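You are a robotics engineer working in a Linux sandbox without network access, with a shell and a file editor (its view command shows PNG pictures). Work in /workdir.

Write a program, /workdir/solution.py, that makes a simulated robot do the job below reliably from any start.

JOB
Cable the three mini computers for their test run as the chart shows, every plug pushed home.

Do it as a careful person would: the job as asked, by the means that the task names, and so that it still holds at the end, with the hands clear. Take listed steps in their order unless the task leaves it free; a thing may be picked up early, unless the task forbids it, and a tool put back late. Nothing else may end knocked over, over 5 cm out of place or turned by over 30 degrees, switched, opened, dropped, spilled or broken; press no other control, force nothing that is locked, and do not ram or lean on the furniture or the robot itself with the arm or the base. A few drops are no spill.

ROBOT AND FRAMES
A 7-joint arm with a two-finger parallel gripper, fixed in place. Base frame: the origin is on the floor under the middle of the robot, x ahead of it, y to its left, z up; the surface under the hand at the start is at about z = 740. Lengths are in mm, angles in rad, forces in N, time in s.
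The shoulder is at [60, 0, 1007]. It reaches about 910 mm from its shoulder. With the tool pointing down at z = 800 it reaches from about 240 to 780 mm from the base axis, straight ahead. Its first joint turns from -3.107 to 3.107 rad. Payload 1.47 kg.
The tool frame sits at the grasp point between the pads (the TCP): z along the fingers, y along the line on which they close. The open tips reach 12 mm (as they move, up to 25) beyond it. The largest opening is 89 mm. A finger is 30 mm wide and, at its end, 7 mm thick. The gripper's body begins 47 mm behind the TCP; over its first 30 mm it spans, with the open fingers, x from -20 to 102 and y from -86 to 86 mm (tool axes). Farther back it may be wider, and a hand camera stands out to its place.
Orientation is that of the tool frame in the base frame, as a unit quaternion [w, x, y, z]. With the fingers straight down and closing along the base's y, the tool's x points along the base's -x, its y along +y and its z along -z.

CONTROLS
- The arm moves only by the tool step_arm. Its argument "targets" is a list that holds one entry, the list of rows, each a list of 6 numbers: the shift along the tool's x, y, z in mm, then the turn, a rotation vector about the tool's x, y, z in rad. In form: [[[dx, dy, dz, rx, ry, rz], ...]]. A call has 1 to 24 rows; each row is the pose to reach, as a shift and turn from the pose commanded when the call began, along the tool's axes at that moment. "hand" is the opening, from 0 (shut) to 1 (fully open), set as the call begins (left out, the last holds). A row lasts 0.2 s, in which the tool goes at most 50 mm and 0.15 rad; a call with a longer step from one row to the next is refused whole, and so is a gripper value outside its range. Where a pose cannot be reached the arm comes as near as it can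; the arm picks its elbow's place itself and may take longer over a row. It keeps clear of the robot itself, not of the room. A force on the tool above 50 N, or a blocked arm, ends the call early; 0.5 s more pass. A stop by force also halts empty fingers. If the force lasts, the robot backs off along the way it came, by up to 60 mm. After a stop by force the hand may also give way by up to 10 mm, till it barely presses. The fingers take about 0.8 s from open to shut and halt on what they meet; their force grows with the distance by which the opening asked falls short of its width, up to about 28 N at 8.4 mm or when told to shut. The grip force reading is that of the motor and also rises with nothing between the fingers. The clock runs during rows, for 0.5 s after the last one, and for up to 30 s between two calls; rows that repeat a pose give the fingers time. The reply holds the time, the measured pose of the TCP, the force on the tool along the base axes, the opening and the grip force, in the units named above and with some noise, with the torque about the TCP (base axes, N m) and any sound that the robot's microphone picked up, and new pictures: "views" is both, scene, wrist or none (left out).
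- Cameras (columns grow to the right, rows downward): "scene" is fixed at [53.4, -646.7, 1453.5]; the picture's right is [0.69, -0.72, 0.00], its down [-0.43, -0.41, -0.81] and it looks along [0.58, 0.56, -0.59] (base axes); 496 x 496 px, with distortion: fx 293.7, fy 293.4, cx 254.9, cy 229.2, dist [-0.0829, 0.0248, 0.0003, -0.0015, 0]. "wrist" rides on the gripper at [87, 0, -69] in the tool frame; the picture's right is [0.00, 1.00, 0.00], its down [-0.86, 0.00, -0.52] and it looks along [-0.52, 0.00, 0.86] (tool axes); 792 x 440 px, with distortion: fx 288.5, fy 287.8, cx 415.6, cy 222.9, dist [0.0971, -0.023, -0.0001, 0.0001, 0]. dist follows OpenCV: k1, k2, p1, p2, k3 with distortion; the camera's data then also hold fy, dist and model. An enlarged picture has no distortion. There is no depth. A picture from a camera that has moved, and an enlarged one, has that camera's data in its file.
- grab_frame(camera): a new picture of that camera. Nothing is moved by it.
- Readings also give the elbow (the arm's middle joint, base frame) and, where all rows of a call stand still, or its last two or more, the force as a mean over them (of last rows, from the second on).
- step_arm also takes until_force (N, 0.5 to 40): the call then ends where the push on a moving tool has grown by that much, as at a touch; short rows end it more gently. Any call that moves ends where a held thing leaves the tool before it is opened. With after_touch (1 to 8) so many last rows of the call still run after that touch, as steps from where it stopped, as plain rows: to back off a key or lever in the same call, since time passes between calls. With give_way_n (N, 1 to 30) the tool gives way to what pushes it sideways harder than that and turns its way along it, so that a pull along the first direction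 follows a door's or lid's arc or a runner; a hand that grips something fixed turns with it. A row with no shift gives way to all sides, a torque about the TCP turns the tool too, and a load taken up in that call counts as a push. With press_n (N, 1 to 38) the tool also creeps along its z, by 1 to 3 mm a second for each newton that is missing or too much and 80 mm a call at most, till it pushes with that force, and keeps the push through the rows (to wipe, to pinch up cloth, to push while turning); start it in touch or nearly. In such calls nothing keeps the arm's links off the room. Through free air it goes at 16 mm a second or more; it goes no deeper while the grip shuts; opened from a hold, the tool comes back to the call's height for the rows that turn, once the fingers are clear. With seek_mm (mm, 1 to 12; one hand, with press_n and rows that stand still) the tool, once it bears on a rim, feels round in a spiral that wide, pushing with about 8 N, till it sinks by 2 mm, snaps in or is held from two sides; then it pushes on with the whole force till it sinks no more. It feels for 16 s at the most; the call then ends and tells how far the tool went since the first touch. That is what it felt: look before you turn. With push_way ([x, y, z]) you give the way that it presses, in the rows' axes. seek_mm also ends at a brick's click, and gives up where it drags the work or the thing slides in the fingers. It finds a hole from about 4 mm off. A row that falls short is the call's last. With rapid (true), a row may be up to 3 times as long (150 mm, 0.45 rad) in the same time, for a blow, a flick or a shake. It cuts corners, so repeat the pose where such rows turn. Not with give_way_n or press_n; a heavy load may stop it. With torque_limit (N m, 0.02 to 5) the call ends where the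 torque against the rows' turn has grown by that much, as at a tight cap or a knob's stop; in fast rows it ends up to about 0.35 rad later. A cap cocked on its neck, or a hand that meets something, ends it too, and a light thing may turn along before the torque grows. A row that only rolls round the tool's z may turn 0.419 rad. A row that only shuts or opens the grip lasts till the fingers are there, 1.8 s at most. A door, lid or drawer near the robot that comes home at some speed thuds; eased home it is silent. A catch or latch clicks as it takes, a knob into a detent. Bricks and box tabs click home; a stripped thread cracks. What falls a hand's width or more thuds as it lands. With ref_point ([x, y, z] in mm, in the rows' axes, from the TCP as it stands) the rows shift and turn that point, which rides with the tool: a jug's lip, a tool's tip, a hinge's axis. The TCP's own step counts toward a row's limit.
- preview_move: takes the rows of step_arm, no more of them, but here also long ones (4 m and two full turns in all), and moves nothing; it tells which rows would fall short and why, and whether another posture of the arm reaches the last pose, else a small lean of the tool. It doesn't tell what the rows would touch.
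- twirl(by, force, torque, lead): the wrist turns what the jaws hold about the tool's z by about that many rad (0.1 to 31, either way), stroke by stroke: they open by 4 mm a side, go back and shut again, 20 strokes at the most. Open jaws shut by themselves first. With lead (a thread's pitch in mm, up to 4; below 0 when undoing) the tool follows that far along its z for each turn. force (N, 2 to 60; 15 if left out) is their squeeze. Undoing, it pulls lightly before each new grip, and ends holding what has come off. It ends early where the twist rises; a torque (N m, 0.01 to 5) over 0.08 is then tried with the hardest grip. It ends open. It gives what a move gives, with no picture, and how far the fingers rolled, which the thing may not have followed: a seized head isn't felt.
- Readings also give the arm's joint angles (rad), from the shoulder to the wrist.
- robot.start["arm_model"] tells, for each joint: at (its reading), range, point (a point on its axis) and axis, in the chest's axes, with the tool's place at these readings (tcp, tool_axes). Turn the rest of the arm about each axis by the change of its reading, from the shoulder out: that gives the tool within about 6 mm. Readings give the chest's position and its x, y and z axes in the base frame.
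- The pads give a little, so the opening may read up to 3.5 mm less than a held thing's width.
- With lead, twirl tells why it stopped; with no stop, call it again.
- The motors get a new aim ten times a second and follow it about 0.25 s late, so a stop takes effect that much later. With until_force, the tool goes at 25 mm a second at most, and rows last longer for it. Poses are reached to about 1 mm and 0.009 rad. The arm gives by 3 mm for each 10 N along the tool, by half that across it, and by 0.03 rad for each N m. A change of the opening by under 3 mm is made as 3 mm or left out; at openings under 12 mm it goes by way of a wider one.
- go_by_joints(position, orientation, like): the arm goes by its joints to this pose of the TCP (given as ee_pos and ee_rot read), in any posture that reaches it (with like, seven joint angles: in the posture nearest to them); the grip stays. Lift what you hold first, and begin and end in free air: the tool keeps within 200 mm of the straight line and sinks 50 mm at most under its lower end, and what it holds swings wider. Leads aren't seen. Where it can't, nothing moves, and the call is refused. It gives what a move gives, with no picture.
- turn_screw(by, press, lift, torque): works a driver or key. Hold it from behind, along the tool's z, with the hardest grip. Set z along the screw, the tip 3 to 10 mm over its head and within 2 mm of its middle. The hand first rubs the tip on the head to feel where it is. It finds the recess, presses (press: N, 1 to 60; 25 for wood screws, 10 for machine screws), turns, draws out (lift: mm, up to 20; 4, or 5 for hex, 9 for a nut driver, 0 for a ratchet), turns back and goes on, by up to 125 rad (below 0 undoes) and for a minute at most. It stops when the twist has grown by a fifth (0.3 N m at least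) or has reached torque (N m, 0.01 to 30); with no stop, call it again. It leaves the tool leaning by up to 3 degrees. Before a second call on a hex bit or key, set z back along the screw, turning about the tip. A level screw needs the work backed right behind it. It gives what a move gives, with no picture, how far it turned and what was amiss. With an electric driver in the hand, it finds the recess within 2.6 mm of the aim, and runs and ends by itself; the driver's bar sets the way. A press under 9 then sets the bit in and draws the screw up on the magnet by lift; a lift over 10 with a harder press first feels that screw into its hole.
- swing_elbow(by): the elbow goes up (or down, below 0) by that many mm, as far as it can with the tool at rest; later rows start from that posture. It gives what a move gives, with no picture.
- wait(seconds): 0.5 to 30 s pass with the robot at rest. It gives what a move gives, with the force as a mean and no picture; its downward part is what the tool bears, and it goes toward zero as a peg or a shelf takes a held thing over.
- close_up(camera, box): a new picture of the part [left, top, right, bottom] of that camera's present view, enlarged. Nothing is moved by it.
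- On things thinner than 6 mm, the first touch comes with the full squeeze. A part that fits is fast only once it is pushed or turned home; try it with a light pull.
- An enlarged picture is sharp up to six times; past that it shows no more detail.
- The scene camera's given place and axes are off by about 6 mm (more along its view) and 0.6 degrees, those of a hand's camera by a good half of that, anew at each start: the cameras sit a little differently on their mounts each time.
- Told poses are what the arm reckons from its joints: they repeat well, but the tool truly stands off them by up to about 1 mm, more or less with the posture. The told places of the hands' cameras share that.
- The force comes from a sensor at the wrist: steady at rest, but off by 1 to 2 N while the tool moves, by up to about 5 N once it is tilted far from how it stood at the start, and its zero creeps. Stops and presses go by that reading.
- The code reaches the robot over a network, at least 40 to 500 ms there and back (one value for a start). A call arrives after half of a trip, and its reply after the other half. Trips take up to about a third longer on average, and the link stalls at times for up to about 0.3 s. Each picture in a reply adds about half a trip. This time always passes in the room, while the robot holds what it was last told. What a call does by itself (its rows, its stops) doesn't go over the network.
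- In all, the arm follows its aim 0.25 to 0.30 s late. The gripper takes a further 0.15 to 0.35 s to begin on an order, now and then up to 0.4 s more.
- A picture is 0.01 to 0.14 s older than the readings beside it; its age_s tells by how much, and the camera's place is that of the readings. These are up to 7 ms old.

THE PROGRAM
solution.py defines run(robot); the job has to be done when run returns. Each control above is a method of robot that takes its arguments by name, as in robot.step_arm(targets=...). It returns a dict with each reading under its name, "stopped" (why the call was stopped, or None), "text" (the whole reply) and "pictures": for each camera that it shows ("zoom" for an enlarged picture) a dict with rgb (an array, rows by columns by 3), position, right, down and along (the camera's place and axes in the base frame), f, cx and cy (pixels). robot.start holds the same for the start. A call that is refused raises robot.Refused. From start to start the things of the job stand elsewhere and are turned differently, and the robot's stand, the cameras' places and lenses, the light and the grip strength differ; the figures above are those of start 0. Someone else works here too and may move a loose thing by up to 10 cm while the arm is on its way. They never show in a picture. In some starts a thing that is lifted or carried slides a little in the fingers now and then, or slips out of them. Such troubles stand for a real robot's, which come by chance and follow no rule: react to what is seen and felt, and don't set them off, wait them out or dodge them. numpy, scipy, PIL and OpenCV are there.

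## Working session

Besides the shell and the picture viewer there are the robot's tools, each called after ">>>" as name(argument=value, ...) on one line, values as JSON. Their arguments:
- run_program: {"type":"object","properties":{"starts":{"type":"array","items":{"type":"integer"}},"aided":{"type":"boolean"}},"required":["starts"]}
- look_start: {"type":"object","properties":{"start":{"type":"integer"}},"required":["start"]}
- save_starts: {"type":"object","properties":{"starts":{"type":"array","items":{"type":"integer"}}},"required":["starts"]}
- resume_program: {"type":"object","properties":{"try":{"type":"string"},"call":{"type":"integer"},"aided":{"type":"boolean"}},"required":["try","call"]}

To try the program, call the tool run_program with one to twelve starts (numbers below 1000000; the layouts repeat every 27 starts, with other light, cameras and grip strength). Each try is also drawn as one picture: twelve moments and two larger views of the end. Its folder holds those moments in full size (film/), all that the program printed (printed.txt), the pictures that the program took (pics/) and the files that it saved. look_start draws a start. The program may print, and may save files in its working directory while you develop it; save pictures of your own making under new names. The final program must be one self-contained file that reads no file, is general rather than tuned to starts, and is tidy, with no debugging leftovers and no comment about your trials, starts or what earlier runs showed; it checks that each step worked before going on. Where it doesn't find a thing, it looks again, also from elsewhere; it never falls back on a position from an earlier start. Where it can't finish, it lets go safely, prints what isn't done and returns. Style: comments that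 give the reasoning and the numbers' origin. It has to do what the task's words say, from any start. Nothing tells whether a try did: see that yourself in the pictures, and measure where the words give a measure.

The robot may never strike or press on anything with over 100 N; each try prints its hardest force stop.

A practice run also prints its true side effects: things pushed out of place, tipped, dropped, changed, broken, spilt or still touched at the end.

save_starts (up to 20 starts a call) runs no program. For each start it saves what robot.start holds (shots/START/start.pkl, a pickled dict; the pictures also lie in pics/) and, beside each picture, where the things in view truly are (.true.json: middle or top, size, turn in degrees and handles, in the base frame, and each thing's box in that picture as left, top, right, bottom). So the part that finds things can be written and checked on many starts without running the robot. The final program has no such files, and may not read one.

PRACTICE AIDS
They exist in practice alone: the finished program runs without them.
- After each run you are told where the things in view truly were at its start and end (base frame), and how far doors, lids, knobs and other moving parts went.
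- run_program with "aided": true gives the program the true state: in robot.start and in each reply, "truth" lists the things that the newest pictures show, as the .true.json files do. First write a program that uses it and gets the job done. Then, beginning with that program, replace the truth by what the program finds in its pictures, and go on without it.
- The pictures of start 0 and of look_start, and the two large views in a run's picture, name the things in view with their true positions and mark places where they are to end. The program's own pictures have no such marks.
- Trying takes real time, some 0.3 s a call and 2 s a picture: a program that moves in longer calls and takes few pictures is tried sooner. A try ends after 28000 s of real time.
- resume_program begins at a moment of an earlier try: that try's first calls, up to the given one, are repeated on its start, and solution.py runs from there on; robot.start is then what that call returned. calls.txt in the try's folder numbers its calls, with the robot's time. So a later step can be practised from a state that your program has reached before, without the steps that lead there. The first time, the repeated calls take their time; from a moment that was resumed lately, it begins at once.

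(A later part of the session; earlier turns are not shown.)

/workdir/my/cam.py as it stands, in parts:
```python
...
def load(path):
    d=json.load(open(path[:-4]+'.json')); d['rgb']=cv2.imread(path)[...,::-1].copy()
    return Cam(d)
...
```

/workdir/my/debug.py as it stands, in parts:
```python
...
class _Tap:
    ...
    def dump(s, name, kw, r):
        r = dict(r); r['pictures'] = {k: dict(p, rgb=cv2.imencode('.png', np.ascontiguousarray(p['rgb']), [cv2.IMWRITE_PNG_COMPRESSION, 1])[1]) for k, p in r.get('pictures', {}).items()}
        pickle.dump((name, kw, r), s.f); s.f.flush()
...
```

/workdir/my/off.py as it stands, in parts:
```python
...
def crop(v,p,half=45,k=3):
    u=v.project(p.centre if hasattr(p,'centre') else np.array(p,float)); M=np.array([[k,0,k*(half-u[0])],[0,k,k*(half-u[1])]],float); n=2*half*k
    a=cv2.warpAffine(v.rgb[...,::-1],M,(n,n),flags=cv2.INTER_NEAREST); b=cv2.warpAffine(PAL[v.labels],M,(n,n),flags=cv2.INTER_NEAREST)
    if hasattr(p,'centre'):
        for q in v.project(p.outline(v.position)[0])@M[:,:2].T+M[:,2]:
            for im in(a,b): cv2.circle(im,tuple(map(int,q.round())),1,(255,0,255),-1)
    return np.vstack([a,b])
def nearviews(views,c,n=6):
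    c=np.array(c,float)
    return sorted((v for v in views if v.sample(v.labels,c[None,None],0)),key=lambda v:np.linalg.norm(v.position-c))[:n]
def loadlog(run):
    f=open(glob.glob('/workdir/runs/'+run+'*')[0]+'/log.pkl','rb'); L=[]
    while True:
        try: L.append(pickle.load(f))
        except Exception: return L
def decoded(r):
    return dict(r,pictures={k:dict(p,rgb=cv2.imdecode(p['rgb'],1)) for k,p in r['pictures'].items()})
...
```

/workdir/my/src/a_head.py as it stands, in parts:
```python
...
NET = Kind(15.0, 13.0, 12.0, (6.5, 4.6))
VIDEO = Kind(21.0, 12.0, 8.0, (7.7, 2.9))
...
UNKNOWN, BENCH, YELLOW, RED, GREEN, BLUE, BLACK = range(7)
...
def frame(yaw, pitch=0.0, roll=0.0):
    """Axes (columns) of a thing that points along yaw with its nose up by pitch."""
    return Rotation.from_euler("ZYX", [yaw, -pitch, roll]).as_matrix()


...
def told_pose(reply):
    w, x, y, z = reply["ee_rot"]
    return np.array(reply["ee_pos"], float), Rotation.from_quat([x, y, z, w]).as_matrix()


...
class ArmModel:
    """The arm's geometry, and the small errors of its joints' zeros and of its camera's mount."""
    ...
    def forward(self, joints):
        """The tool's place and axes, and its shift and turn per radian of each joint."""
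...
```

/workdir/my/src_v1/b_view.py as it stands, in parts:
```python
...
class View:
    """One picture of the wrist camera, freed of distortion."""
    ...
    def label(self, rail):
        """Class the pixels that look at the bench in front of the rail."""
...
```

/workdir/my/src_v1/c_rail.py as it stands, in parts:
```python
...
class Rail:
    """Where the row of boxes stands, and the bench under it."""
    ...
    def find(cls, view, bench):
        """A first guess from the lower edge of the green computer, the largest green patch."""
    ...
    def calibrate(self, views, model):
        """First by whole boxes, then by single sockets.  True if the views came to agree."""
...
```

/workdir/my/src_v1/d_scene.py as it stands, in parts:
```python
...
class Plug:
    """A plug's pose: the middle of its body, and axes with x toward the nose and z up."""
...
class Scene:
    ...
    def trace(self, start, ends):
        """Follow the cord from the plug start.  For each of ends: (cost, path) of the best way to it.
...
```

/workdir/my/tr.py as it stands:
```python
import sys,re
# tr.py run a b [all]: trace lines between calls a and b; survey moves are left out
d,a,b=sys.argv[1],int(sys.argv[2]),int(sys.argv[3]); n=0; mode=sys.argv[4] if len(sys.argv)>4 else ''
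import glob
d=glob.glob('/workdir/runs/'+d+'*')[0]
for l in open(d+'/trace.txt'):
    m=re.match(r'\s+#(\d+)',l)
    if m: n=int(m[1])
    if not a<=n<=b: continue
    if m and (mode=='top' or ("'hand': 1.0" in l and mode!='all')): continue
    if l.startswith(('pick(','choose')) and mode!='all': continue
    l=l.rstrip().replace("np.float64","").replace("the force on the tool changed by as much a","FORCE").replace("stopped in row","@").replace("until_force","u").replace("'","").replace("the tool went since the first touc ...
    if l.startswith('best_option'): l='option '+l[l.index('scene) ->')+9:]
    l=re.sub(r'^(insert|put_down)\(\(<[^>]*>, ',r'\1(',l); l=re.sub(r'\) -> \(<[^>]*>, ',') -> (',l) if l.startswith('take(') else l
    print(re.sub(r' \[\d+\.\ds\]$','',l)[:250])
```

View /workdir/my/a.png

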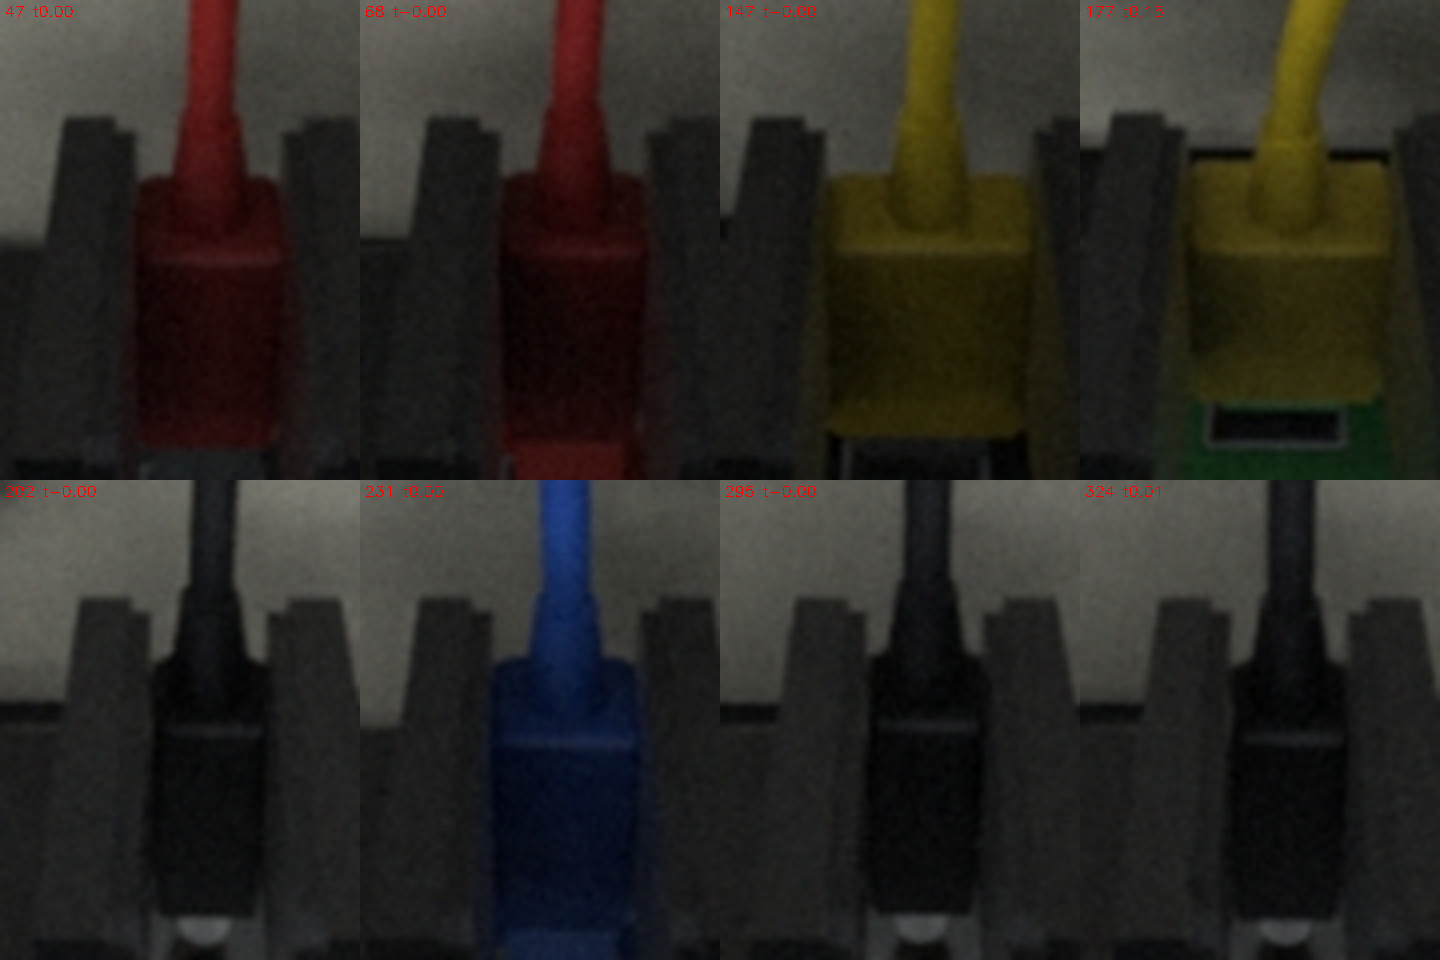

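```bash
cd /workdir/my; cat > stiff.py <<'E'
from off import *
rows=[];rhs=[]
for d in sorted(glob.glob('/workdir/runs/01[01]_*')):
    L=loadlog(os.path.basename(d)); model=ArmModel(L[0][2])
    for i in range(2,len(L)):
        n,kw,r=L[i]; q=L[i-1][2]
        if n=='step_arm' and set(kw)=={'targets'} and len(kw['targets'][0])==2 and 'press_n' in L[i-1][1] and np.linalg.norm(kw['targets'][0][0])>2:
            p0,t0=told_pose(q); p1,t1=told_pose(r); cmd=t0@np.array(kw['targets'][0][0][:3])
            dW=np.r_[np.array(r['force'])-q['force'],1000*(np.array(r['torque'])-q['torque'])]
            J=model.forward(np.array(r['joint angles']))[2]
            rows.append(J[:3]*(J.T@dW)); rhs.append(p1-p0-cmd)
A=np.concatenate(rows); b=np.concatenate(rhs); print(len(rows))
from scipy.optimize import nnls
c,_=nnls(A,b); print('rad/Nm',c*1000,'rms',(A@c-b).reshape(-1,3).std(0), 'raw',np.sqrt((b.reshape(-1,3)**2).mean(0)))
for g in ([0,0,0,0,1,1,1],[0,0,1,1,2,2,2],[0]*7):
    G=np.eye(max(g)+1)[g]; c,_=nnls(A@G,b); print(g,(c*1e6).round(2),'rms',(A@G@c-b).reshape(-1,3).std(0))
E
python3 stiff.py
cat > t.py <<'E'
from off import *
for run,a,b in (('011_start29',138,148),('011_start29',400,409),('011_start33',43,50),('011_start33',168,178),('011_start33',201,212),('011_start33',230,240),('011_start29',47,52)):
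    L=loadlog(run); r0=L[a][2]; print(run,a)
    for i in range(a+1,b):
        r=L[i][2]; p,t=told_pose(r); F=np.array(r['force'])-r0['force']; T=np.array(r['torque'])-r0['torque']
        ax=t[:,2]*20/1000
        print('  ',i,L[i][1].get('press_n',''),'S'*('seek_mm' in L[i][1]),(p-r0['ee_pos']).round(1),'F',F.round(),'M@grip',(T-np.cross(ax,F)).round(2),'op',r['opening'],'snap'*('snap' in r['text'].partition('heard')[2][:20]))
E
python3 t.py
```

```text
154
rad/Nm [0.   0.   0.   0.   0.02 0.01 0.  ] rms [1.54 1.13 1.19] raw [8.24 0.18 0.34]
[0, 0, 0, 0, 1, 1, 1] [0.87 4.49] rms [0.76 0.97 0.89]
[0, 0, 1, 1, 2, 2, 2] [2.65 0.03 6.73] rms [1.18 1.97 0.89]
[0, 0, 0, 0, 0, 0, 0] [1.58] rms [0.83 1.42 1.  ]
011_start29 138
   139   [ 3.4 -0.1 -1. ] F [-6.  2.  1.] M@grip [-0.11 -0.06 -0.01] op 14.8 
   140 14  [ 3.6 -0.2 -0.8] F [-15.   4.   6.] M@grip [-0.12 -0.14  0.01] op 14.8 
   141   [ 3.3 -0.2 -1.2] F [-4.  1.  1.] M@grip [-0.08 -0.03 -0.  ] op 14.8 
   142   [ 3.2 -0.3 -1.1] F [-3.  1. -0.] M@grip [-0.12  0.06  0.02] op 14.8 
   143 16 S [ 8.9 -0.1  4.2] F [-0.  1. -1.] M@grip [-0.18 -0.04  0.01] op 14.8 
   144 22  [ 9.4 -0.3  4.4] F [-23.   6.  10.] M@grip [-0.17 -0.29  0.05] op 15.2 
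   145 30  [ 9.7 -0.2  4.3] F [-30.   5.   9.] M@grip [-0.14 -0.2   0.11] op 15.2 
   146 38  [21.4 -0.3  1.5] F [-36.   4.   5.] M@grip [-0.15 -0.15  0.12] op 15.2 snap
   147 38  [23.3 -0.2  0.5] F [-37.   3.   3.] M@grip [-0.12 -0.13  0.17] op 15.2 
011_start29 400
   401   [ 3.7 -1.  -0.2] F [-4.  0.  0.] M@grip [0.05 0.06 0.04] op 11.8 
   402 14  [ 3.9 -1.1  0.1] F [-14.   3.   5.] M@grip [ 0.06 -0.02  0.12] op 11.8 
   403   [ 3.7 -1.  -0.2] F [-6.  1.  1.] M@grip [0.06 0.06 0.05] op 11.8 
   404   [ 3.4 -0.7 -0.7] F [-3. -0. -1.] M@grip [0.08 0.09 0.03] op 11.8 
   405 16 S [ 8.7 -0.1  4.6] F [-10.   4.  -1.] M@grip [-0.01  0.14  0.07] op 11.8 
   406 22  [ 9.1 -0.6  4.9] F [-23.   5.   4.] M@grip [0.08 0.07 0.13] op 11.8 
   407 30  [ 9.5 -0.7  5.4] F [-31.   7.   5.] M@grip [0.06 0.1  0.14] op 11.8 
   408 38  [11.4 -0.9  5.3] F [-38.   7.   6.] M@grip [0.06 0.12 0.16] op 11.8 
011_start33 43
   44   [ 4.3 -0.5 -0.7] F [-3. -0. -1.] M@grip [ 0.03  0.01 -0.01] op 14.7 
   45 14  [10.1 -1.  -1.9] F [-13.  -4.   2.] M@grip [ 0.04  0.02 -0.09] op 14.7 
   46 22  [10.9 -1.  -1.7] F [-23.  -6.   5.] M@grip [ 0.1  -0.02 -0.11] op 14.7 
   47 30  [17.2 -0.8 -1. ] F [-28.  -6.   7.] M@grip [-0.01  0.1  -0.18] op 15.2 snap
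   48 38  [19.9 -0.8 -0.7] F [-38.  -7.   8.] M@grip [-0.03  0.06 -0.27] op 15.2 
   49   [19.3 -1.1 -1. ] F [-12.   1.  -1.] M@grip [-0.07  0.29 -0.1 ] op 15.2 
011_start33 168
   169   [ 2.7 -0.4 -0.5] F [-7.  0.  1.] M@grip [-0.02 -0.03  0.04] op 15.2 
   170 14  [ 2.8 -0.4 -0.4] F [-15.  -1.   5.] M@grip [ 0.   -0.13  0.05] op 15.2 
   171   [ 2.6 -0.2 -0.2] F [-3.  0. -1.] M@grip [-0.04  0.03  0.01] op 15.2 
   172   [ 4.1 -1.3  2.1] F [-1. -1.  0.] M@grip [-0.06  0.02 -0.04] op 15.2 
   173 16 S [12.4 -1.8  1.6] F [-1. -1. -0.] M@grip [-0.03 -0.07  0.01] op 14.7 
   174 22  [14.6 -1.7  1.2] F [-18.   0.   6.] M@grip [-0.1  -0.26  0.01] op 14.7 
   175 30  [17.7 -2.   0.5] F [-30.   0.   8.] M@grip [-0.02 -0.29  0.06] op 14.7 snap
   176 38  [20.  -2.  -0.2] F [-36.   0.   7.] M@grip [-0.01  0.04  0.07] op 15.2 
   177   [19.3 -2.  -1. ] F [-9. -0. -3.] M@grip [-0.05  0.24  0.06] op 15.2 
011_start33 201
   202   [3.2 0.  0.8] F [-4.  0.  1.] M@grip [-0.07  0.04 -0.01] op 20.7 
   203 14  [3.5 1.7 0.1] F [-14.  -2.   4.] M@grip [-0.13  0.03 -0.17] op 20.7 
   204   [ 3.2  1.5 -0.1] F [-6.  1.  1.] M@grip [-0.05  0.04 -0.02] op 20.7 
   205   [ 2.9  0.4 -0.3] F [-4.  2.  0.] M@grip [-0.05  0.09  0.02] op 20.7 
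   206 16 S [ 7.5 -0.2  4.5] F [-1. -1.  1.] M@grip [ 0.05  0.05 -0.03] op 20.7 
   207 22  [8.2 0.1 5. ] F [-24.  -9.   9.] M@grip [ 0.01 -0.01 -0.3 ] op 20.7 
   208 30  [8.7 0.1 5.3] F [-30.  -9.   8.] M@grip [ 0.    0.06 -0.34] op 21.2 
   209 38  [19.6 -0.4  5.8] F [-2. -2.  3.] M@grip [-0.04 -0.02 -0.03] op 0.0 snap
   210 38  [20.1 -0.1  6.1] F [-39. -18.  13.] M@grip [ 0.24 -0.49 -0.36] op 0.0 
   211   [19.7 -0.2  5.8] F [-10.  -5.   4.] M@grip [-0.04  0.01 -0.1 ] op 0.0 
011_start33 230
   231   [ 3.5 -0.5 -0.9] F [-4.  1.  1.] M@grip [-0.11  0.05 -0.08] op 20.7 
   232 14  [ 4.   0.2 -1.7] F [-14.   0.   4.] M@grip [-0.07  0.09 -0.08] op 20.7 
   233   [ 3.8  0.1 -1.7] F [-4.  1. -0.] M@grip [-0.07  0.06 -0.04] op 20.7 
   234   [ 3.6 -1.   0. ] F [-3.  1.  0.] M@grip [-0.06  0.05 -0.03] op 20.7 
   235 16 S [11.   1.4 -2.3] F [-0.  0.  0.] M@grip [-0.08 -0.01 -0.03] op 20.7 
   236 22  [19.9  3.1  0.3] F [-23.  -0.  16.] M@grip [-0.06  0.18 -0.07] op 20.7 
   237 30  [19.9  3.1  0.4] F [-29.  -0.  12.] M@grip [-0.03 -0.12 -0.05] op 20.7 
   238 38  [20.1  3.1  0.6] F [-38.  -1.  13.] M@grip [-0.06 -0.26 -0.14] op 20.7 
   239 38  [20.3  3.1  0.8] F [-39.  -1.   9.] M@grip [-0.08 -0.22 -0.1 ] op 20.7 
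011_start29 47
   48   [ 5.6  0.3 -1. ] F [-1. -0.  0.] M@grip [-0.01  0.03 -0.02] op 14.8 
   49 14  [16.3  0.7 -1. ] F [-11.  -1.   4.] M@grip [-0.04 -0.07 -0.06] op 14.8 snap
   50 22  [16.6  0.8 -1. ] F [-22.  -3.   7.] M@grip [-0.09 -0.33 -0.11] op 15.2 
   51   [16.4  0.7 -1.2] F [-6.  0.  0.] M@grip [-0.07  0.05 -0.04] op 15.2 
```

```bash
cd /workdir/my; cat > stiff.py <<'E'
from off import *
D=[]
if os.path.exists('stiff.pkl'): D=pickle.load(open('stiff.pkl','rb'))
else:
  for d in sorted(glob.glob('/workdir/runs/01[01]_*')):
    L=loadlog(os.path.basename(d)); model=ArmModel(L[0][2])
    for i in range(2,len(L)):
        n,kw,r=L[i]; q=L[i-1][2]
        if n=='step_arm' and set(kw)=={'targets'} and len(kw['targets'][0])==2 and 'press_n' in L[i-1][1] and np.linalg.norm(kw['targets'][0][0])>2:
            p0,t0=told_pose(q); p1,t1=told_pose(r); cmd=t0@np.array(kw['targets'][0][0][:3])
            dW=np.r_[np.array(r['force'])-q['force'],1000*(np.array(r['torque'])-q['torque'])]
            J=model.forward(np.array(r['joint angles']))[2]
            D.append((J,t0,dW,p1-p0-cmd,p0,r['joint angles']))
  pickle.dump(D,open('stiff.pkl','wb'))
def C(x,J,t,g):
    c=np.exp(x[:-1])[g]*1e-6; M=J@np.diag(c)@J.T
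    M[:3,:3]+=x[-1]*t@np.diag([.15,.15,.3])@t.T; M[3:,3:]+=x[-1]*np.eye(3)*3e-5
    r=t[:,2]*20+np.array([20,0,0]); S=np.c_[np.eye(3),-np.array([[0,-r[2],r[1]],[r[2],0,-r[0]],[-r[1],r[0],0]])]
    return S@M@S.T
for g in ([0]*7,[0,0,0,0,1,1,1],[0,0,1,1,2,2,2],list(range(7))):
    f=lambda x:np.ravel([np.linalg.solve(C(x,J,t,g),b)-dW[:3] for J,t,dW,b,*_ in D])
    s=least_squares(f,np.r_[np.zeros(max(g)+1),1],loss='soft_l1'); print(g,np.exp(s.x[:-1]),s.x[-1],'rms',s.fun.reshape(-1,3).std(0),'mad',np.median(abs(s.fun.reshape(-1,3)),0))
F=np.array([d[2][:3] for d in D]); print(F.mean(0),F.std(0))
for J,t,dW,b,p,q in D[::6]: print(p.round(),'tilt%.2f'%np.arcsin(t[0,2]),'j1 %.2f j3 %.2f'%(q[0],q[2]),'ratio',(dW[1:3]/dW[0]).round(2),'give %.2f'%(b[0]/dW[0]))
E
python3 stiff.py
```

```text
[0, 0, 0, 0, 0, 0, 0] [1.13] 1.2170476179237655 rms [1.41 0.66 0.9 ] mad [1.02 0.47 0.48]
[0, 0, 0, 0, 1, 1, 1] [1.19 0.89] 1.2463021827850158 rms [1.41 0.63 0.91] mad [1.   0.41 0.53]
[0, 0, 1, 1, 2, 2, 2] [0.91 1.29 0.61] 1.2783404611300302 rms [1.4  0.6  0.92] mad [0.97 0.37 0.54]
[0, 1, 2, 3, 4, 5, 6] [0.   3.59 2.28 1.42 1.09 0.81 0.  ] 1.181310383542415 rms [1.37 0.61 0.9 ] mad [0.95 0.37 0.56]
[19.31 -0.68 -7.61] [4.89 4.64 1.97]
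[657. 199. 808.] tilt0.06 j1 0.28 j3 0.06 ratio [ 0.21 -0.37] give 0.46
[ 658. -385.  808.] tilt0.05 j1 -0.49 j3 -0.18 ratio [-0.4  -0.33] give 0.38
[ 658. -350.  808.] tilt0.05 j1 -0.17 j3 -0.66 ratio [-0.41 -0.26] give 0.46
[658. 326. 809.] tilt0.05 j1 0.10 j3 0.67 ratio [ 0.38 -0.32] give 0.40
[ 657. -300.  808.] tilt0.05 j1 -0.14 j3 -0.49 ratio [-0.34 -0.34] give 0.39
[608. 221. 808.] tilt0.04 j1 -0.03 j3 0.48 ratio [ 0.27 -0.43] give 0.43
[609. -33. 808.] tilt0.05 j1 -0.48 j3 0.45 ratio [-0.03 -0.37] give 0.44
[608. 198. 809.] tilt0.06 j1 0.25 j3 0.12 ratio [ 0.22 -0.4 ] give 0.41
[607. 126. 808.] tilt0.06 j1 0.92 j3 -0.76 ratio [ 0.13 -0.46] give 0.34
[608.   1. 809.] tilt0.04 j1 0.41 j3 -0.41 ratio [-0.05 -0.44] give 0.36
[611. 122. 810.] tilt0.03 j1 -0.26 j3 0.53 ratio [ 0.15 -0.43] give 0.45
[ 609. -264.  810.] tilt0.05 j1 -0.19 j3 -0.32 ratio [-0.26 -0.4 ] give 0.47
[ 609. -300.  810.] tilt0.05 j1 -0.34 j3 -0.21 ratio [-0.31 -0.38] give 0.40
[609. 227. 810.] tilt0.05 j1 -0.27 j3 0.81 ratio [ 0.3  -0.34] give 0.41
[ 602. -214.  811.] tilt0.06 j1 -0.15 j3 -0.26 ratio [-0.23 -0.37] give 0.43
[ 611. -286.  812.] tilt0.02 j1 -0.08 j3 -0.51 ratio [-0.31 -0.38] give 0.45
[608.  -5. 808.] tilt0.05 j1 -0.26 j3 0.27 ratio [-0.04 -0.41] give 0.41
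[606. 326. 809.] tilt0.06 j1 0.42 j3 0.17 ratio [ 0.29 -0.37] give 0.41
[608.  20. 809.] tilt0.06 j1 1.06 j3 -1.23 ratio [-0.11 -0.39] give 0.39
[ 600. -401.  809.] tilt0.06 j1 -0.24 j3 -0.65 ratio [-0.43 -0.34] give 0.49
[ 595. -142.  812.] tilt0.23 j1 -1.12 j3 0.87 ratio [-0.11 -0.31] give 0.45
[659. 163. 809.] tilt0.06 j1 0.16 j3 0.13 ratio [ 0.2  -0.43] give 0.42
[ 655. -255.  811.] tilt0.21 j1 -0.30 j3 -0.15 ratio [-0.26 -0.39] give 0.41
[ 658. -314.  812.] tilt0.03 j1 -0.12 j3 -0.63 ratio [-0.35 -0.36] give 0.40
[559. 225. 809.] tilt0.07 j1 0.21 j3 0.23 ratio [ 0.25 -0.45] give 0.47
[ 557. -215.  810.] tilt0.06 j1 -0.40 j3 -0.02 ratio [-0.25 -0.43] give 0.44
```

```bash
cd /workdir/my
cat > picks.py <<'E'
import re,glob,sys,os
for run in sys.argv[1:]:
  for d in sorted(glob.glob('/workdir/runs/'+run+'*')):
    T=open(d+'/trace.txt').read(); print(os.path.basename(d)); seen=set(); 
    face=float(re.search(r'\[ *([\d.]+) +[-\d.]+ +78\d\.?\d*\][^>]*(?:NET|VIDEO|NETWORK \d|12V)>',T)[1])+14
    for m in re.finditer(r'^take\(<(\w+) \[ *([-\d.]+) +([-\d.]+) +([-\d.]+) *\] y(\S+) p(\S+) r(\S+) s(\S+) >, <grasp (.*?)>\) -> (None)?',T,re.M):
        c,x,y,z,yaw,p,r,s,g,no=m.groups()
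        if float(s)>0 and (abs(int(yaw))>30 or int(p) or float(s)<0.7 or no or float(g[1:4])>1): print('  ',c[:4],'d%.0f'%(face-float(x)),'y%.0f'%float(y),z,'yaw',yaw,'p',p,'r',r,'s',s,g.replace('[0. 0.]','').replace('  ',' '),no or '')
E
python3 picks.py 010 011
```

```text
010_start0
   red d66 y103 746.8 yaw -35 p 0 r -4 s 0.94 c0.2 b6 (5, 5) t0.08 e 
   gree d75 y-14 746.8 yaw -46 p 0 r -0 s 0.96 c0.2 b6 (5, 5) t0.08 e 
   yell d91 y192 746.3 yaw -38 p 0 r -0 s 0.89 c1.7 b6 (5, 5) t0.08 e[ 0. 36.] 
   blac d59 y-154 746.3 yaw 37 p 0 r 0 s 0.93 c0.2 b6 (5, 5) t0.08 e 
   blue d151 y-119 746.8 yaw 5 p 0 r -3 s 0.96 c1.1 b6 (5, 5) t0.08 e[-8. 8.] 
   blue d128 y-56 746.8 yaw 59 p 0 r 5 s 0.91 c0.2 b6 (5, 5) t0.08 e 
   blac d149 y-479 746.3 yaw -94 p -0 r 0 s 0.89 c1.5 b6 (5, 5) t0.08 e[ 17. -17.] 
010_start24
   blue d130 y15 746.9 yaw -34 p 0 r 0 s 0.97 c1.6 b6 (2, 6) t0.08 e[-8. -8.] 
   blue d147 y-19 746.9 yaw -70 p 0 r -2 s 0.96 c0.2 b6 (5, 5) t0.08 e 
   yell d123 y298 746.4 yaw -32 p 0 r 2 s 0.90 c1.4 b6 (5, 5) t0.08 e[24. 0.] 
   yell d136 y236 746.4 yaw -59 p 0 r -1 s 0.92 c1.4 b6 (5, 5) t0.08 e[ 17. -17.] 
   red d191 y146 746.9 yaw -87 p 0 r -2 s 0.97 c0.9 b6 (5, 5) t0.08 e 
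   blac d120 y-136 746.4 yaw 56 p -0 r 2 s 0.94 c0.2 b6 (5, 5) t0.08 e 
   blac d62 y-208 746.4 yaw 31 p 0 r 2 s 0.77 c1.1 b6 (5, 5) t0.08 e[12. 0.] 
   blac d12 y-407 746.4 yaw -20 p 0 r 2 s 0.96 c2.8 b10 (2, 6) t0.24 e[ 25. -25.] 
011_start28
   red d50 y276 746.9 yaw -13 p 0 r -2 s 0.96 c1.4 b6 (5, 5) t0.08 e[-17. 17.] 
   gree d135 y136 746.9 yaw -63 p 0 r -1 s 0.95 c0.7 b6 (5, 5) t0.08 e 
   blac d73 y-8 746.4 yaw 46 p -0 r -3 s 0.90 c0.2 b6 (5, 5) t0.08 e 
   blue d121 y54 746.9 yaw -67 p 0 r -3 s 0.95 c0.2 b6 (5, 5) t0.08 e 
   yell d89 y455 746.4 yaw 12 p -0 r 4 s 0.91 c1.4 b6 (5, 5) t0.08 e[17. 17.] 
   yell d34 y402 748.7 yaw 8 p 6 r -8 s 0.82 c2.8 b10 (5, 5) t0.40 e[-17. -17.] 
   blac d42 y-188 746.4 yaw 20 p -0 r -0 s 0.85 c8.0 b10 (6, 2) t0.40 e[-25. -25.] 
011_start29
   blue d46 y-133 748.1 yaw 0 p 10 r 1 s 0.59 c0.2 b6 (5, 5) t0.08 e 
   yell d132 y296 746.2 yaw 11 p 0 r 3 s 0.91 c1.5 b6 (5, 5) t0.08 e[17. 17.] 
   yell d59 y210 748.5 yaw -19 p 6 r -9 s 0.80 c1.9 b6 (5, 5) t0.08 e[-25. 25.] 
   blac d92 y-169 746.2 yaw 26 p 0 r -0 s 0.90 c1.1 b6 (5, 5) t0.08 e[-12.  0.] 
   blac d110 y-321 746.2 yaw -50 p 0 r -3 s 0.80 c0.2 b6 (5, 5) t0.08 e 
   blac d34 y-180 748. yaw 19 p -8 r 3 s 0.71 c3.9 b21 (5, 5) t0.40 e[ -0. -24.] 
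   blac d185 y-272 746.2 yaw 82 p 0 r 1 s 0.76 c2.3 b6 (5, 5) t0.40 e[ -0. -36.] 
011_start32
   gree d56 y58 746.9 yaw -46 p 0 r -2 s 0.96 c0.2 b6 (5, 5) t0.08 e 
   gree d85 y29 746.9 yaw -44 p 0 r -2 s 0.97 c0.2 b6 (5, 5) t0.08 e 
   blac d97 y-85 746.4 yaw 53 p -0 r 1 s 0.92 c0.2 b6 (5, 5) t0.08 e 
   blue d139 y30 746.9 yaw 65 p -0 r 2 s 0.95 c1.5 b6 (5, 5) t0.32 e[-12.  0.] 
   yell d157 y288 746.4 yaw -21 p -0 r 3 s 0.87 c1.4 b6 (5, 5) t0.08 e[-17. 17.] 
   yell d156 y216 746.4 yaw -65 p 0 r -2 s 0.94 c1.7 b6 (5, 5) t0.08 e[25. 25.] 
   blac d157 y-289 746.4 yaw -14 p -0 r -2 s 0.87 c3.4 b6 (6, 2) t0.08 e[8. 8.] 
   blac d86 y-212 746.4 yaw 44 p 0 r -1 s 0.75 c3.7 b6 (6, 2) t0.08 e[-36.  0.] 
011_start33
   red d120 y186 748. yaw -58 p 0 r -1 s 0.94 c0.2 b6 (5, 5) t0.08 e 
   gree d79 y153 748. yaw -7 p 0 r -1 s 0.95 c1.1 b6 (5, 5) t0.08 e[-8. -8.] 
   gree d78 y114 748. yaw -41 p 0 r 0 s 0.97 c1.4 b6 (5, 5) t0.08 e[-17. 17.] 
   blue d135 y71 748. yaw 11 p 0 r -3 s 0.94 c1.1 b6 (5, 5) t0.08 e[-12.  0.] 
   blue d108 y35 748. yaw -58 p 0 r -1 s 0.95 c0.4 b6 (5, 5) t0.08 e 
   yell d67 y399 750.4 yaw -13 p 8 r -11 s 0.87 c1.4 b6 (5, 5) t0.08 e[24. 0.] 
   yell d33 y343 749.9 yaw 1 p 9 r -6 s 0.78 c1.4 b6 (2, 6) t0.40 e 
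   yell d102 y394 757.2 yaw 86 p -21 r -6 s 0.79 c1.5 b6 (5, 5) t0.08 e[ 0. 24.] None
   yell d108 y402 755.1 yaw 61 p -16 r -9 s 0.88 c3.5 b6 (6, 2) t0.08 shallow e[8. 8.] None
   blac d134 y-94 749.8 yaw 1 p 13 r -0 s 0.53 c0.2 b6 (5, 5) t0.08 e 
   blac d109 y-49 747.5 yaw 49 p 0 r -2 s 0.87 c0.6 b6 (5, 5) t0.08 e 
   blac d73 y-140 747.5 yaw 36 p 0 r -4 s 0.77 c3.1 b6 (5, 5) t0.08 e[25. 25.] 
   blac d132 y-292 747.5 yaw 33 p -0 r 1 s 0.97 c0.2 b6 (5, 5) t0.08 e 
   blac d115 y-175 747.5 yaw 57 p -0 r -3 s 0.85 c3.1 b6 (2, 6) t0.08 e[-25. 25.] None
   blac d114 y-162 747.5 yaw 60 p 0 r -1 s 0.84 c0.5 b6 (5, 5) t0.08 e 
011_start34
   red d42 y181 746.8 yaw -13 p 0 r -2 s 0.93 c1.7 b6 (5, 5) t0.08 e[-25. 25.] 
   gree d62 y101 746.8 yaw 18 p 0 r -2 s 0.91 c1.3 b6 (5, 5) t0.08 e[-8. -8.] 
   gree d42 y68 746.8 yaw -31 p 0 r -1 s 0.96 c2.5 b6 (2, 6) t0.08 e[-50.  0.] 
   blac d58 y-142 746.3 yaw 36 p 0 r 2 s 0.90 c0.2 b6 (5, 5) t0.08 e 
   blue d86 y8 746.8 yaw 40 p 0 r -2 s 0.91 c2.0 b6 (5, 5) t0.24 e[-25. -25.] 
   yell d156 y288 746.3 yaw 15 p 0 r 0 s 0.92 c1.7 b6 (5, 5) t0.08 e[36. 0.] 
   yell d78 y219 746.3 yaw -33 p 0 r -1 s 0.88 c3.0 b6 (5, 5) t0.24 e[ 0. 50.] 
   blac d135 y-82 746.3 yaw 65 p -0 r 2 s 0.93 c0.2 b6 (5, 5) t0.08 e 
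   blac d104 y-268 746.3 yaw 45 p 0 r 2 s 0.84 c1.7 b6 (5, 5) t0.08 e[-25. -25.] 
011_start36
   gree d201 y5 747.3 yaw 81 p 0 r -1 s 0.92 c0.2 b6 (5, 5) t0.08 e 
   blac d44 y-255 746.8 yaw 33 p 0 r 1 s 0.90 c0.6 b6 (6, 2) t0.08 e 
   blac d63 y-222 746.8 yaw 42 p 0 r 2 s 0.91 c0.2 b6 (5, 5) t0.08 e 
   blue d103 y-99 747.3 yaw 46 p -0 r -0 s 0.93 c1.4 b6 (5, 5) t0.08 e[-24.  0.] 
   yell d105 y252 746.8 yaw 7 p 0 r -0 s 0.87 c1.5 b6 (5, 5) t0.08 e[24. 0.] 
   yell d42 y183 748.6 yaw -5 p 4 r -8 s 0.82 c2.4 b6 (5, 5) t0.24 e[-50.  0.] 
   blac d155 y-246 746.8 yaw 1 p 0 r 2 s 0.69 c2.9 b10 (5, 5) t0.40 e[-17. -17.] 
   blac d142 y-200 746.8 yaw 64 p 0 r 0 s 0.95 c0.2 b6 (5, 5) t0.08 e 
011_start38
   gree d147 y-12 747.5 yaw -66 p -0 r -1 s 0.96 c0.2 b6 (5, 5) t0.08 e 
   yell d163 y228 747. yaw -22 p 0 r 3 s 0.92 c1.4 b6 (5, 5) t0.08 e[-17. 17.] 
   yell d164 y171 747. yaw -62 p 0 r -1 s 0.85 c3.1 b18 (5, 5) t0.08 e[ 0. 36.] 
   blac d109 y-377 747. yaw -31 p 0 r -2 s 0.95 c0.3 b6 (5, 5) t0.16 e 
   blac d20 y-344 747. yaw -12 p -0 r -1 s 0.88 c2.1 b6 (5, 5) t0.24 e[-25. 25.] 
   blac d95 y-187 747. yaw -35 p 0 r -0 s 0.93 c0.2 b6 (5, 5) t0.08 e 
   blue d104 y-70 747.5 yaw 50 p -0 r -2 s 0.93 c1.1 b6 (5, 5) t0.08 e[-12.  0.] 
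   blac d96 y-259 747. yaw 34 p 0 r -2 s 0.79 c2.1 b6 (2, 6) t0.08 e[ -0. -36.] None
   blac d96 y-260 747. yaw 34 p 0 r -0 s 0.81 c1.8 b6 (2, 6) t0.08 e[ -0. -24.] 
   blac d84 y-208 747. yaw 36 p 0 r -3 s 0.81 c2.0 b6 (5, 5) t0.08 e[-35. 35.] 
011_start39Traceback (most recent call last):
  File "/workdir/my/picks.py", line 5, in <module>
    face=float(re.search(r'\[ *([\d.]+) +[-\d.]+ +78\d\.?\d*\][^>]*(?:NET|VIDEO|NETWORK \d|12V)>',T)[1])+14
               ~~~~~~~~~~~~~~~~~~~~~~~~~~~~~~~~~~~~~~~~~~~~~~~~~~~~~~~~~~~~~~~~~~~~~~~~~~~~~~~~~~~~~^^^
TypeError: 'NoneType' object is not subscriptable
```

```bash
cd /workdir/my; cat >> off.py <<'E'
def recal(run):
    L=loadlog(run); model=ArmModel(L[0][2]); V=[]
    for n,kw,r in L[1:]:
        if 'wrist' in r.get('pictures',{}): V.append(View(decoded(r),model))
        if len(V)==23: break
    rail=Rail.find(V[0],740.); V=V[1:]
    rail.calibrate(V,model)
    return L,model,rail
def takes(run):
    """(call number of the hover picture, colour, centre, yaw, pitch, roll, score) for each take"""
    import re
    out=[]; n=hover=0
    for l in open(glob.glob('/workdir/runs/'+run+'*')[0]+'/trace.txt'):
        m=re.match(r'\s+#(\d+)',l)
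        if m: n=int(m[1])
        m=re.match(r'take\(<(\w+) \[ *([-\d.]+) +([-\d.]+) +([-\d.]+) *\] y(\S+) p(\S+) r(\S+) s(\S+) >',l)
        if m and float(m[8])>0: out.append((n,'? bench yellow red green blue black'.split().index(m[1]),np.array(m.groups()[1:4],float),*np.radians(np.array(m.groups()[4:7],float)),float(m[8])))
    return out
def lastviews(L,model,rail,n,k=7):
    idx=[i for i in range(n,0,-1) if 'wrist' in L[i][2].get('pictures',{}) and L[i][2].get('opening',99)>80][:k]
    return [View(decoded(L[i][2]),model).label(rail) for i in idx]
E
cat > t.py <<'E'
from off import *
rows=[]
for run in ('011_start28','011_start29'):
    L,model,rail=recal(run)
    for n,col,c,yaw,p,r,s in takes(run):
        if abs(p)>0.05 and col==YELLOW:
            V=lastviews(L,model,rail,n); P=Plug(col,c,frame(yaw,p,r)); print(n,c,[v.position.round() for v in nearviews(V,c)])
            rows.append(np.hstack([crop(v,P,40,3) for v in (nearviews(V,c)+nearviews(V,c))[:6]]))
cv2.imwrite('a.png',np.vstack(rows))
E
python3 t.py
```

```text
268 [594.9 401.8 748.7] [array([417., 366., 880.]), array([516., 361., 970.]), array([437., 480., 969.]), array([402., 432., 971.]), array([ 317.,  367., 1012.])]
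219 [571.1 210.2 748.5] [array([435., 273., 899.]), array([492., 201., 964.]), array([378., 270., 964.]), array([358., 130., 986.]), array([ 321.,  206., 1007.]), array([ 296.,  328., 1007.])]
```

View /workdir/my/a.png

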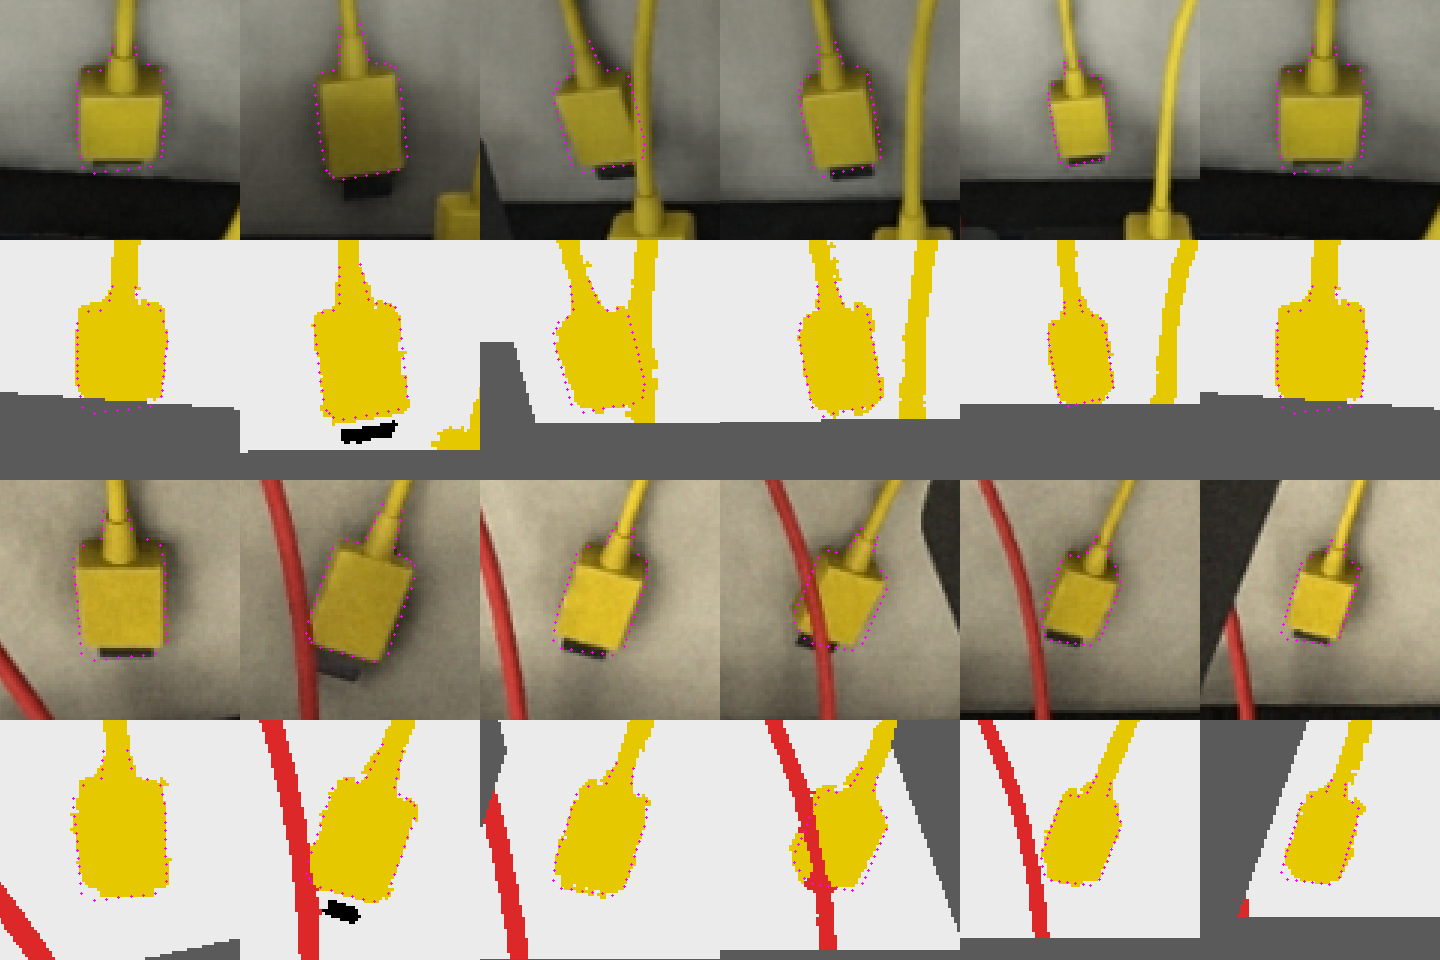

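```bash
cd /workdir/my; cat ../runs/011_start36/printed.txt | cut -c1-400; python3 tr.py 011_start36 250 600 top | cut -c1-230 | grep -v '^take_stock' | head -50; ls ../runs/011_start36 ../runs/011_start36/film
```

```text
calls 478 clock 1087.4 pull_out@118 pull_out@134 pull_out@150 seek@238 seek@372 press_again@470 END snaps=14 pops=0@470 black:A5,A1088,C5
option  (0.55, <black [ 565.7 -221.5  746.8] y43 p-0 r-0 s0.89 >, GREEN 12V, 1, <grasp c0.2 b6 (5, 5) t0.08  e[0. 0.]>, True)
take(<black [ 566.  -221.5  746.8] y42 p0 r2 s0.91 >, <grasp c0.2 b6 (5, 5) t0.08  e[0. 0.]>) -> ([-6.7  0.  21.2], 0.08)
push_home([ 1. -0. -0.], [ 0.2 -0.2 -0.8], 7) -> True
insert([-6.7  0.  21.2], 0.08), GREEN 12V) -> True
option  (0.89, <blue [ 506.2 -144.5  747.3] y0 p-0 r-3 s0.95 >, BLUE NET, 1, <grasp c0.2 b6 (5, 5) t0.08  e[0. 0.]>, True)
take(<blue [ 506.1 -144.5  747.3] y0 p-0 r-3 s0.96 >, <grasp c0.2 b6 (5, 5) t0.08  e[0. 0.]>) -> ([-6.2 -0.  20.9], 0.08)
push_home([ 1. -0. -0.], [-0.4  0.  -0.8], 8) -> True
insert([-6.2 -0.  20.9], 0.08), BLUE NET) -> True
option  (2.45, <blue [525.9 -99.3 747.3] y46 p0 r1 s0.94 >, NETWORK 3, 1, <grasp c1.4 b6 (5, 5) t0.08  e[-24.   0.]>, True)
take(<blue [525.9 -99.4 747.3] y46 p-0 r-0 s0.93 >, <grasp c1.4 b6 (5, 5) t0.08  e[-24.   0.]>) -> ([-5.6  0.  21.6], 0.09)
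push_home([ 1. -0. -0.], [-0.2 -0.7 -1. ], 9) -> True
insert([-5.6  0.  21.6], 0.09), NETWORK 3) -> True
option  (1.98, <yellow [524.4 251.5 746.8] y8 p-0 r1 s0.85 >, MONITOR VIDEO, -1, <grasp c1.5 b6 (5, 5) t0.08  e[24.  0.]>, True)
take(<yellow [524.3 251.6 746.8] y7 p0 r-0 s0.87 >, <grasp c1.5 b6 (5, 5) t0.08  e[24.  0.]>) -> ([-6.   0.  21.5], 0.08)
push_home([ 1. -0. -0.], [-0.4 -0.5 -0.7], 10) -> True
insert([-6.   0.  21.5], 0.08), MONITOR VIDEO) -> True
option  (4.07, <yellow [587.2 183.3 748.5] y-5 p6 r-6 s0.84 >, GREEN VIDEO, -1, <grasp c2.4 b6 (5, 5) t0.24  e[-50.   0.]>, True)
take(<yellow [587.4 183.4 748.6] y-5 p4 r-8 s0.82 >, <grasp c2.4 b6 (5, 5) t0.24  e[-50.   0.]>) -> ([-6.2 -0.  24.4], 0.24)
push_home([ 1. -0. -0.], [-0.2  0.  -0.5], 11) -> True
insert([-6.2 -0.  24.4], 0.24), GREEN VIDEO) -> True
option  (3.87, <black [ 474.  -246.5  748.3] y1 p8 r2 s0.68 >, HUB A, 1, <grasp c2.9 b10 (5, 5) t0.40  e[-17. -17.]>, True)
take(<black [ 474.1 -246.5  746.8] y1 p0 r2 s0.69 >, <grasp c2.9 b10 (5, 5) t0.40  e[-17. -17.]>) -> ([-8.5  0.  30.5], 0.40)
push_home([ 1. -0. -0.], [-0.3  1.5 -0.4], 12) -> True
insert([-8.5  0.  30.5], 0.40), HUB A) -> True
option  (1.16, <black [ 487.1 -199.5  746.8] y65 p0 r-1 s0.95 >, RED 12V, 1, <grasp c0.2 b6 (5, 5) t0.08  e[0. 0.]>, True)
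take(<black [ 487.1 -199.6  746.8] y64 p0 r0 s0.95 >, <grasp c0.2 b6 (5, 5) t0.08  e[0. 0.]>) -> ([-6.9  0.  21.4], 0.08)
push_home([ 1. -0. -0.], [ 0.2  0.1 -0.7], 13) -> True
insert([-6.9  0.  21.4], 0.08), RED 12V) -> True
inspect() -> None
doubtful {HUB B}
push_home([ 1. -0. -0.], [ 0.1  0.3 -0.1], 14) -> False
press_again(HUB B) -> None
../runs/011_start36:
calls.txt
film
film.png
final.png
log.pkl
pics
printed.txt
solution.py
top_029.png
top_035.png
top_061.png
top_082.png
top_105.png
top_124.png
top_140.png
top_156.png
top_180.png
top_204.png
top_225.png
top_252.png
top_276.png
top_300.png
top_329.png
top_356.png
top_390.png
top_422.png
trace.txt

../runs/011_start36/film:
00_0s.png
01_39s.png
02_85s.png
03_129s.png
04_182s.png
05_258s.png
06_357s.png
07_493s.png
08_681s.png
09_796s.png
10_950s.png
11_1087s.png
```

```bash
cd /workdir/my; python3 - <<'E'
from off import *
L=loadlog('011_start36'); ims=[]
idx=[i for i in range(len(L)) if 'wrist' in L[i][2].get('pictures',{})]
print(idx[-16:])
for i in idx[-6:-2]:
    ims.append(cv2.flip(decoded(L[i][2])['pictures']['wrist']['rgb'][...,::-1],-1))
a=np.vstack([np.hstack(ims[:2]),np.hstack(ims[2:])]); cv2.imwrite('a.png',a)
E
python3 tr.py 011_start36 100 185 top | cut -c1-260 | grep -v '^take_stock' 
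```

```text
[423, 440, 441, 442, 443, 447, 448, 449, 450, 454, 471, 472, 473, 474, 475, 476]
option  (7.94, <green [523.9  24.  747.3] y-25 p-0 r2 s0.87 >, NETWORK 2, -1, <grasp c7.3 b6 (5, 5) t0.08  e[-17. -17.]>, True)
free_spot(Lead(<green [523.9  24.  747.3] y-25 p-0 r2 s0.87 > <green [ 615.3 -105.7  787.8] y-0 p-0 r0 s0.90 GREEN NET> n79), <green [523.9  24.  747.3] y-25 p-0 r2 s0.87 >, scene, array) -> [-41.4 -43.4   0. ]
take(<green [419.8  24.2 743. ] y64 p0 r0 s0.00 >, <grasp c0.4 b0 (5, 5) t0.08  e[0. 0.]>) -> ([ 0.2  0.  25.1], 0.08)
pull_out(Lead(<green [482.3 -20.  747.3] y-25 p-0 r2 s0.87 > <green [ 615.3 -105.7  787.8] y-0 p-0 r0 s0.90 GREEN NET> n79), <green [482.3 -20.  747.3] y-25 p-0 r2 s0.87 >, scene) -> True
option  (7.47, <green [436.8  64.8 747.3] y76 p0 r-3 s0.75 >, NETWORK 2, 1, <grasp c6.5 b21 (5, 5) t0.40  e[-24.   0.]>, True)
free_spot(Lead(<green [436.8  64.8 747.3] y76 p0 r-3 s0.75 > <green [ 615.3 -105.7  787.8] y-0 p-0 r0 s0.90 GREEN NET> n79), <green [436.8  64.8 747.3] y76 p0 r-3 s0.75 >, scene, array) -> [-56.5 -20.1   0. ]
take(<green [420.8   4.9 745.8] y71 p0 r0 s0.00 >, <grasp c0.2 b0 (5, 5) t0.08  e[0. 0.]>) -> ([ 0.5 -0.  21.7], 0.08)
pull_out(Lead(<green [380.1  43.8 747.3] y76 p0 r-3 s0.75 > <green [ 615.3 -105.7  787.8] y-0 p-0 r0 s0.90 GREEN NET> n79), <green [380.1  43.8 747.3] y76 p0 r-3 s0.75 >, scene) -> True
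option  (2.62, <green [377.2  39.2 747.3] y93 p-0 r-6 s0.90 >, NETWORK 2, 1, <grasp c1.4 b6 (5, 5) t0.08  e[24.  0.]>, True)
free_spot(Lead(<green [377.2  39.2 747.3] y93 p-0 r-6 s0.90 > <green [ 615.3 -105.7  787.8] y-0 p-0 r0 s0.90 GREEN NET> n79), <green [377.2  39.2 747.3] y93 p-0 r-6 s0.90 >, scene, array) -> [ 47.4 -36.8   0. ]
take(<green [379.8 -19.8 748.8] y91 p0 r0 s0.00 >, <grasp c1.0 b0 (5, 5) t0.08  e[0. 0.]>) -> ([ 0.3  0.  18.2], 0.08)
pull_out(Lead(<green [425.2   1.8 747.3] y93 p-0 r-6 s0.90 > <green [ 615.3 -105.7  787.8] y-0 p-0 r0 s0.90 GREEN NET> n79), <green [425.2   1.8 747.3] y93 p-0 r-6 s0.90 >, scene) -> True
option  (1.26, <green [428.4   4.6 747.3] y81 p-0 r0 s0.91 >, NETWORK 2, 1, <grasp c0.2 b6 (5, 5) t0.08  e[0. 0.]>, True)
take(<green [428.4   4.7 747.3] y81 p0 r-1 s0.92 >, <grasp c0.2 b6 (5, 5) t0.08  e[0. 0.]>) -> ([-6.7 -0.  20.7], 0.08)
push_home([ 1. -0. -0.], [-0.9 -0.1 -0.6], 3) -> True
insert([-6.7 -0.  20.7], 0.08), NETWORK 2) -> True
option  (0.59, <black [ 553.3 -393.2  746.8] y14 p0 r-1 s0.80 >, HUB C, 1, <grasp c0.2 b6 (5, 5) t0.08  e[0. 0.]>, True)
take(<black [ 553.1 -393.3  746.8] y14 p0 r-1 s0.86 >, <grasp c0.2 b6 (5, 5) t0.08  e[0. 0.]>) -> ([-6.6  0.  21. ], 0.08)
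```

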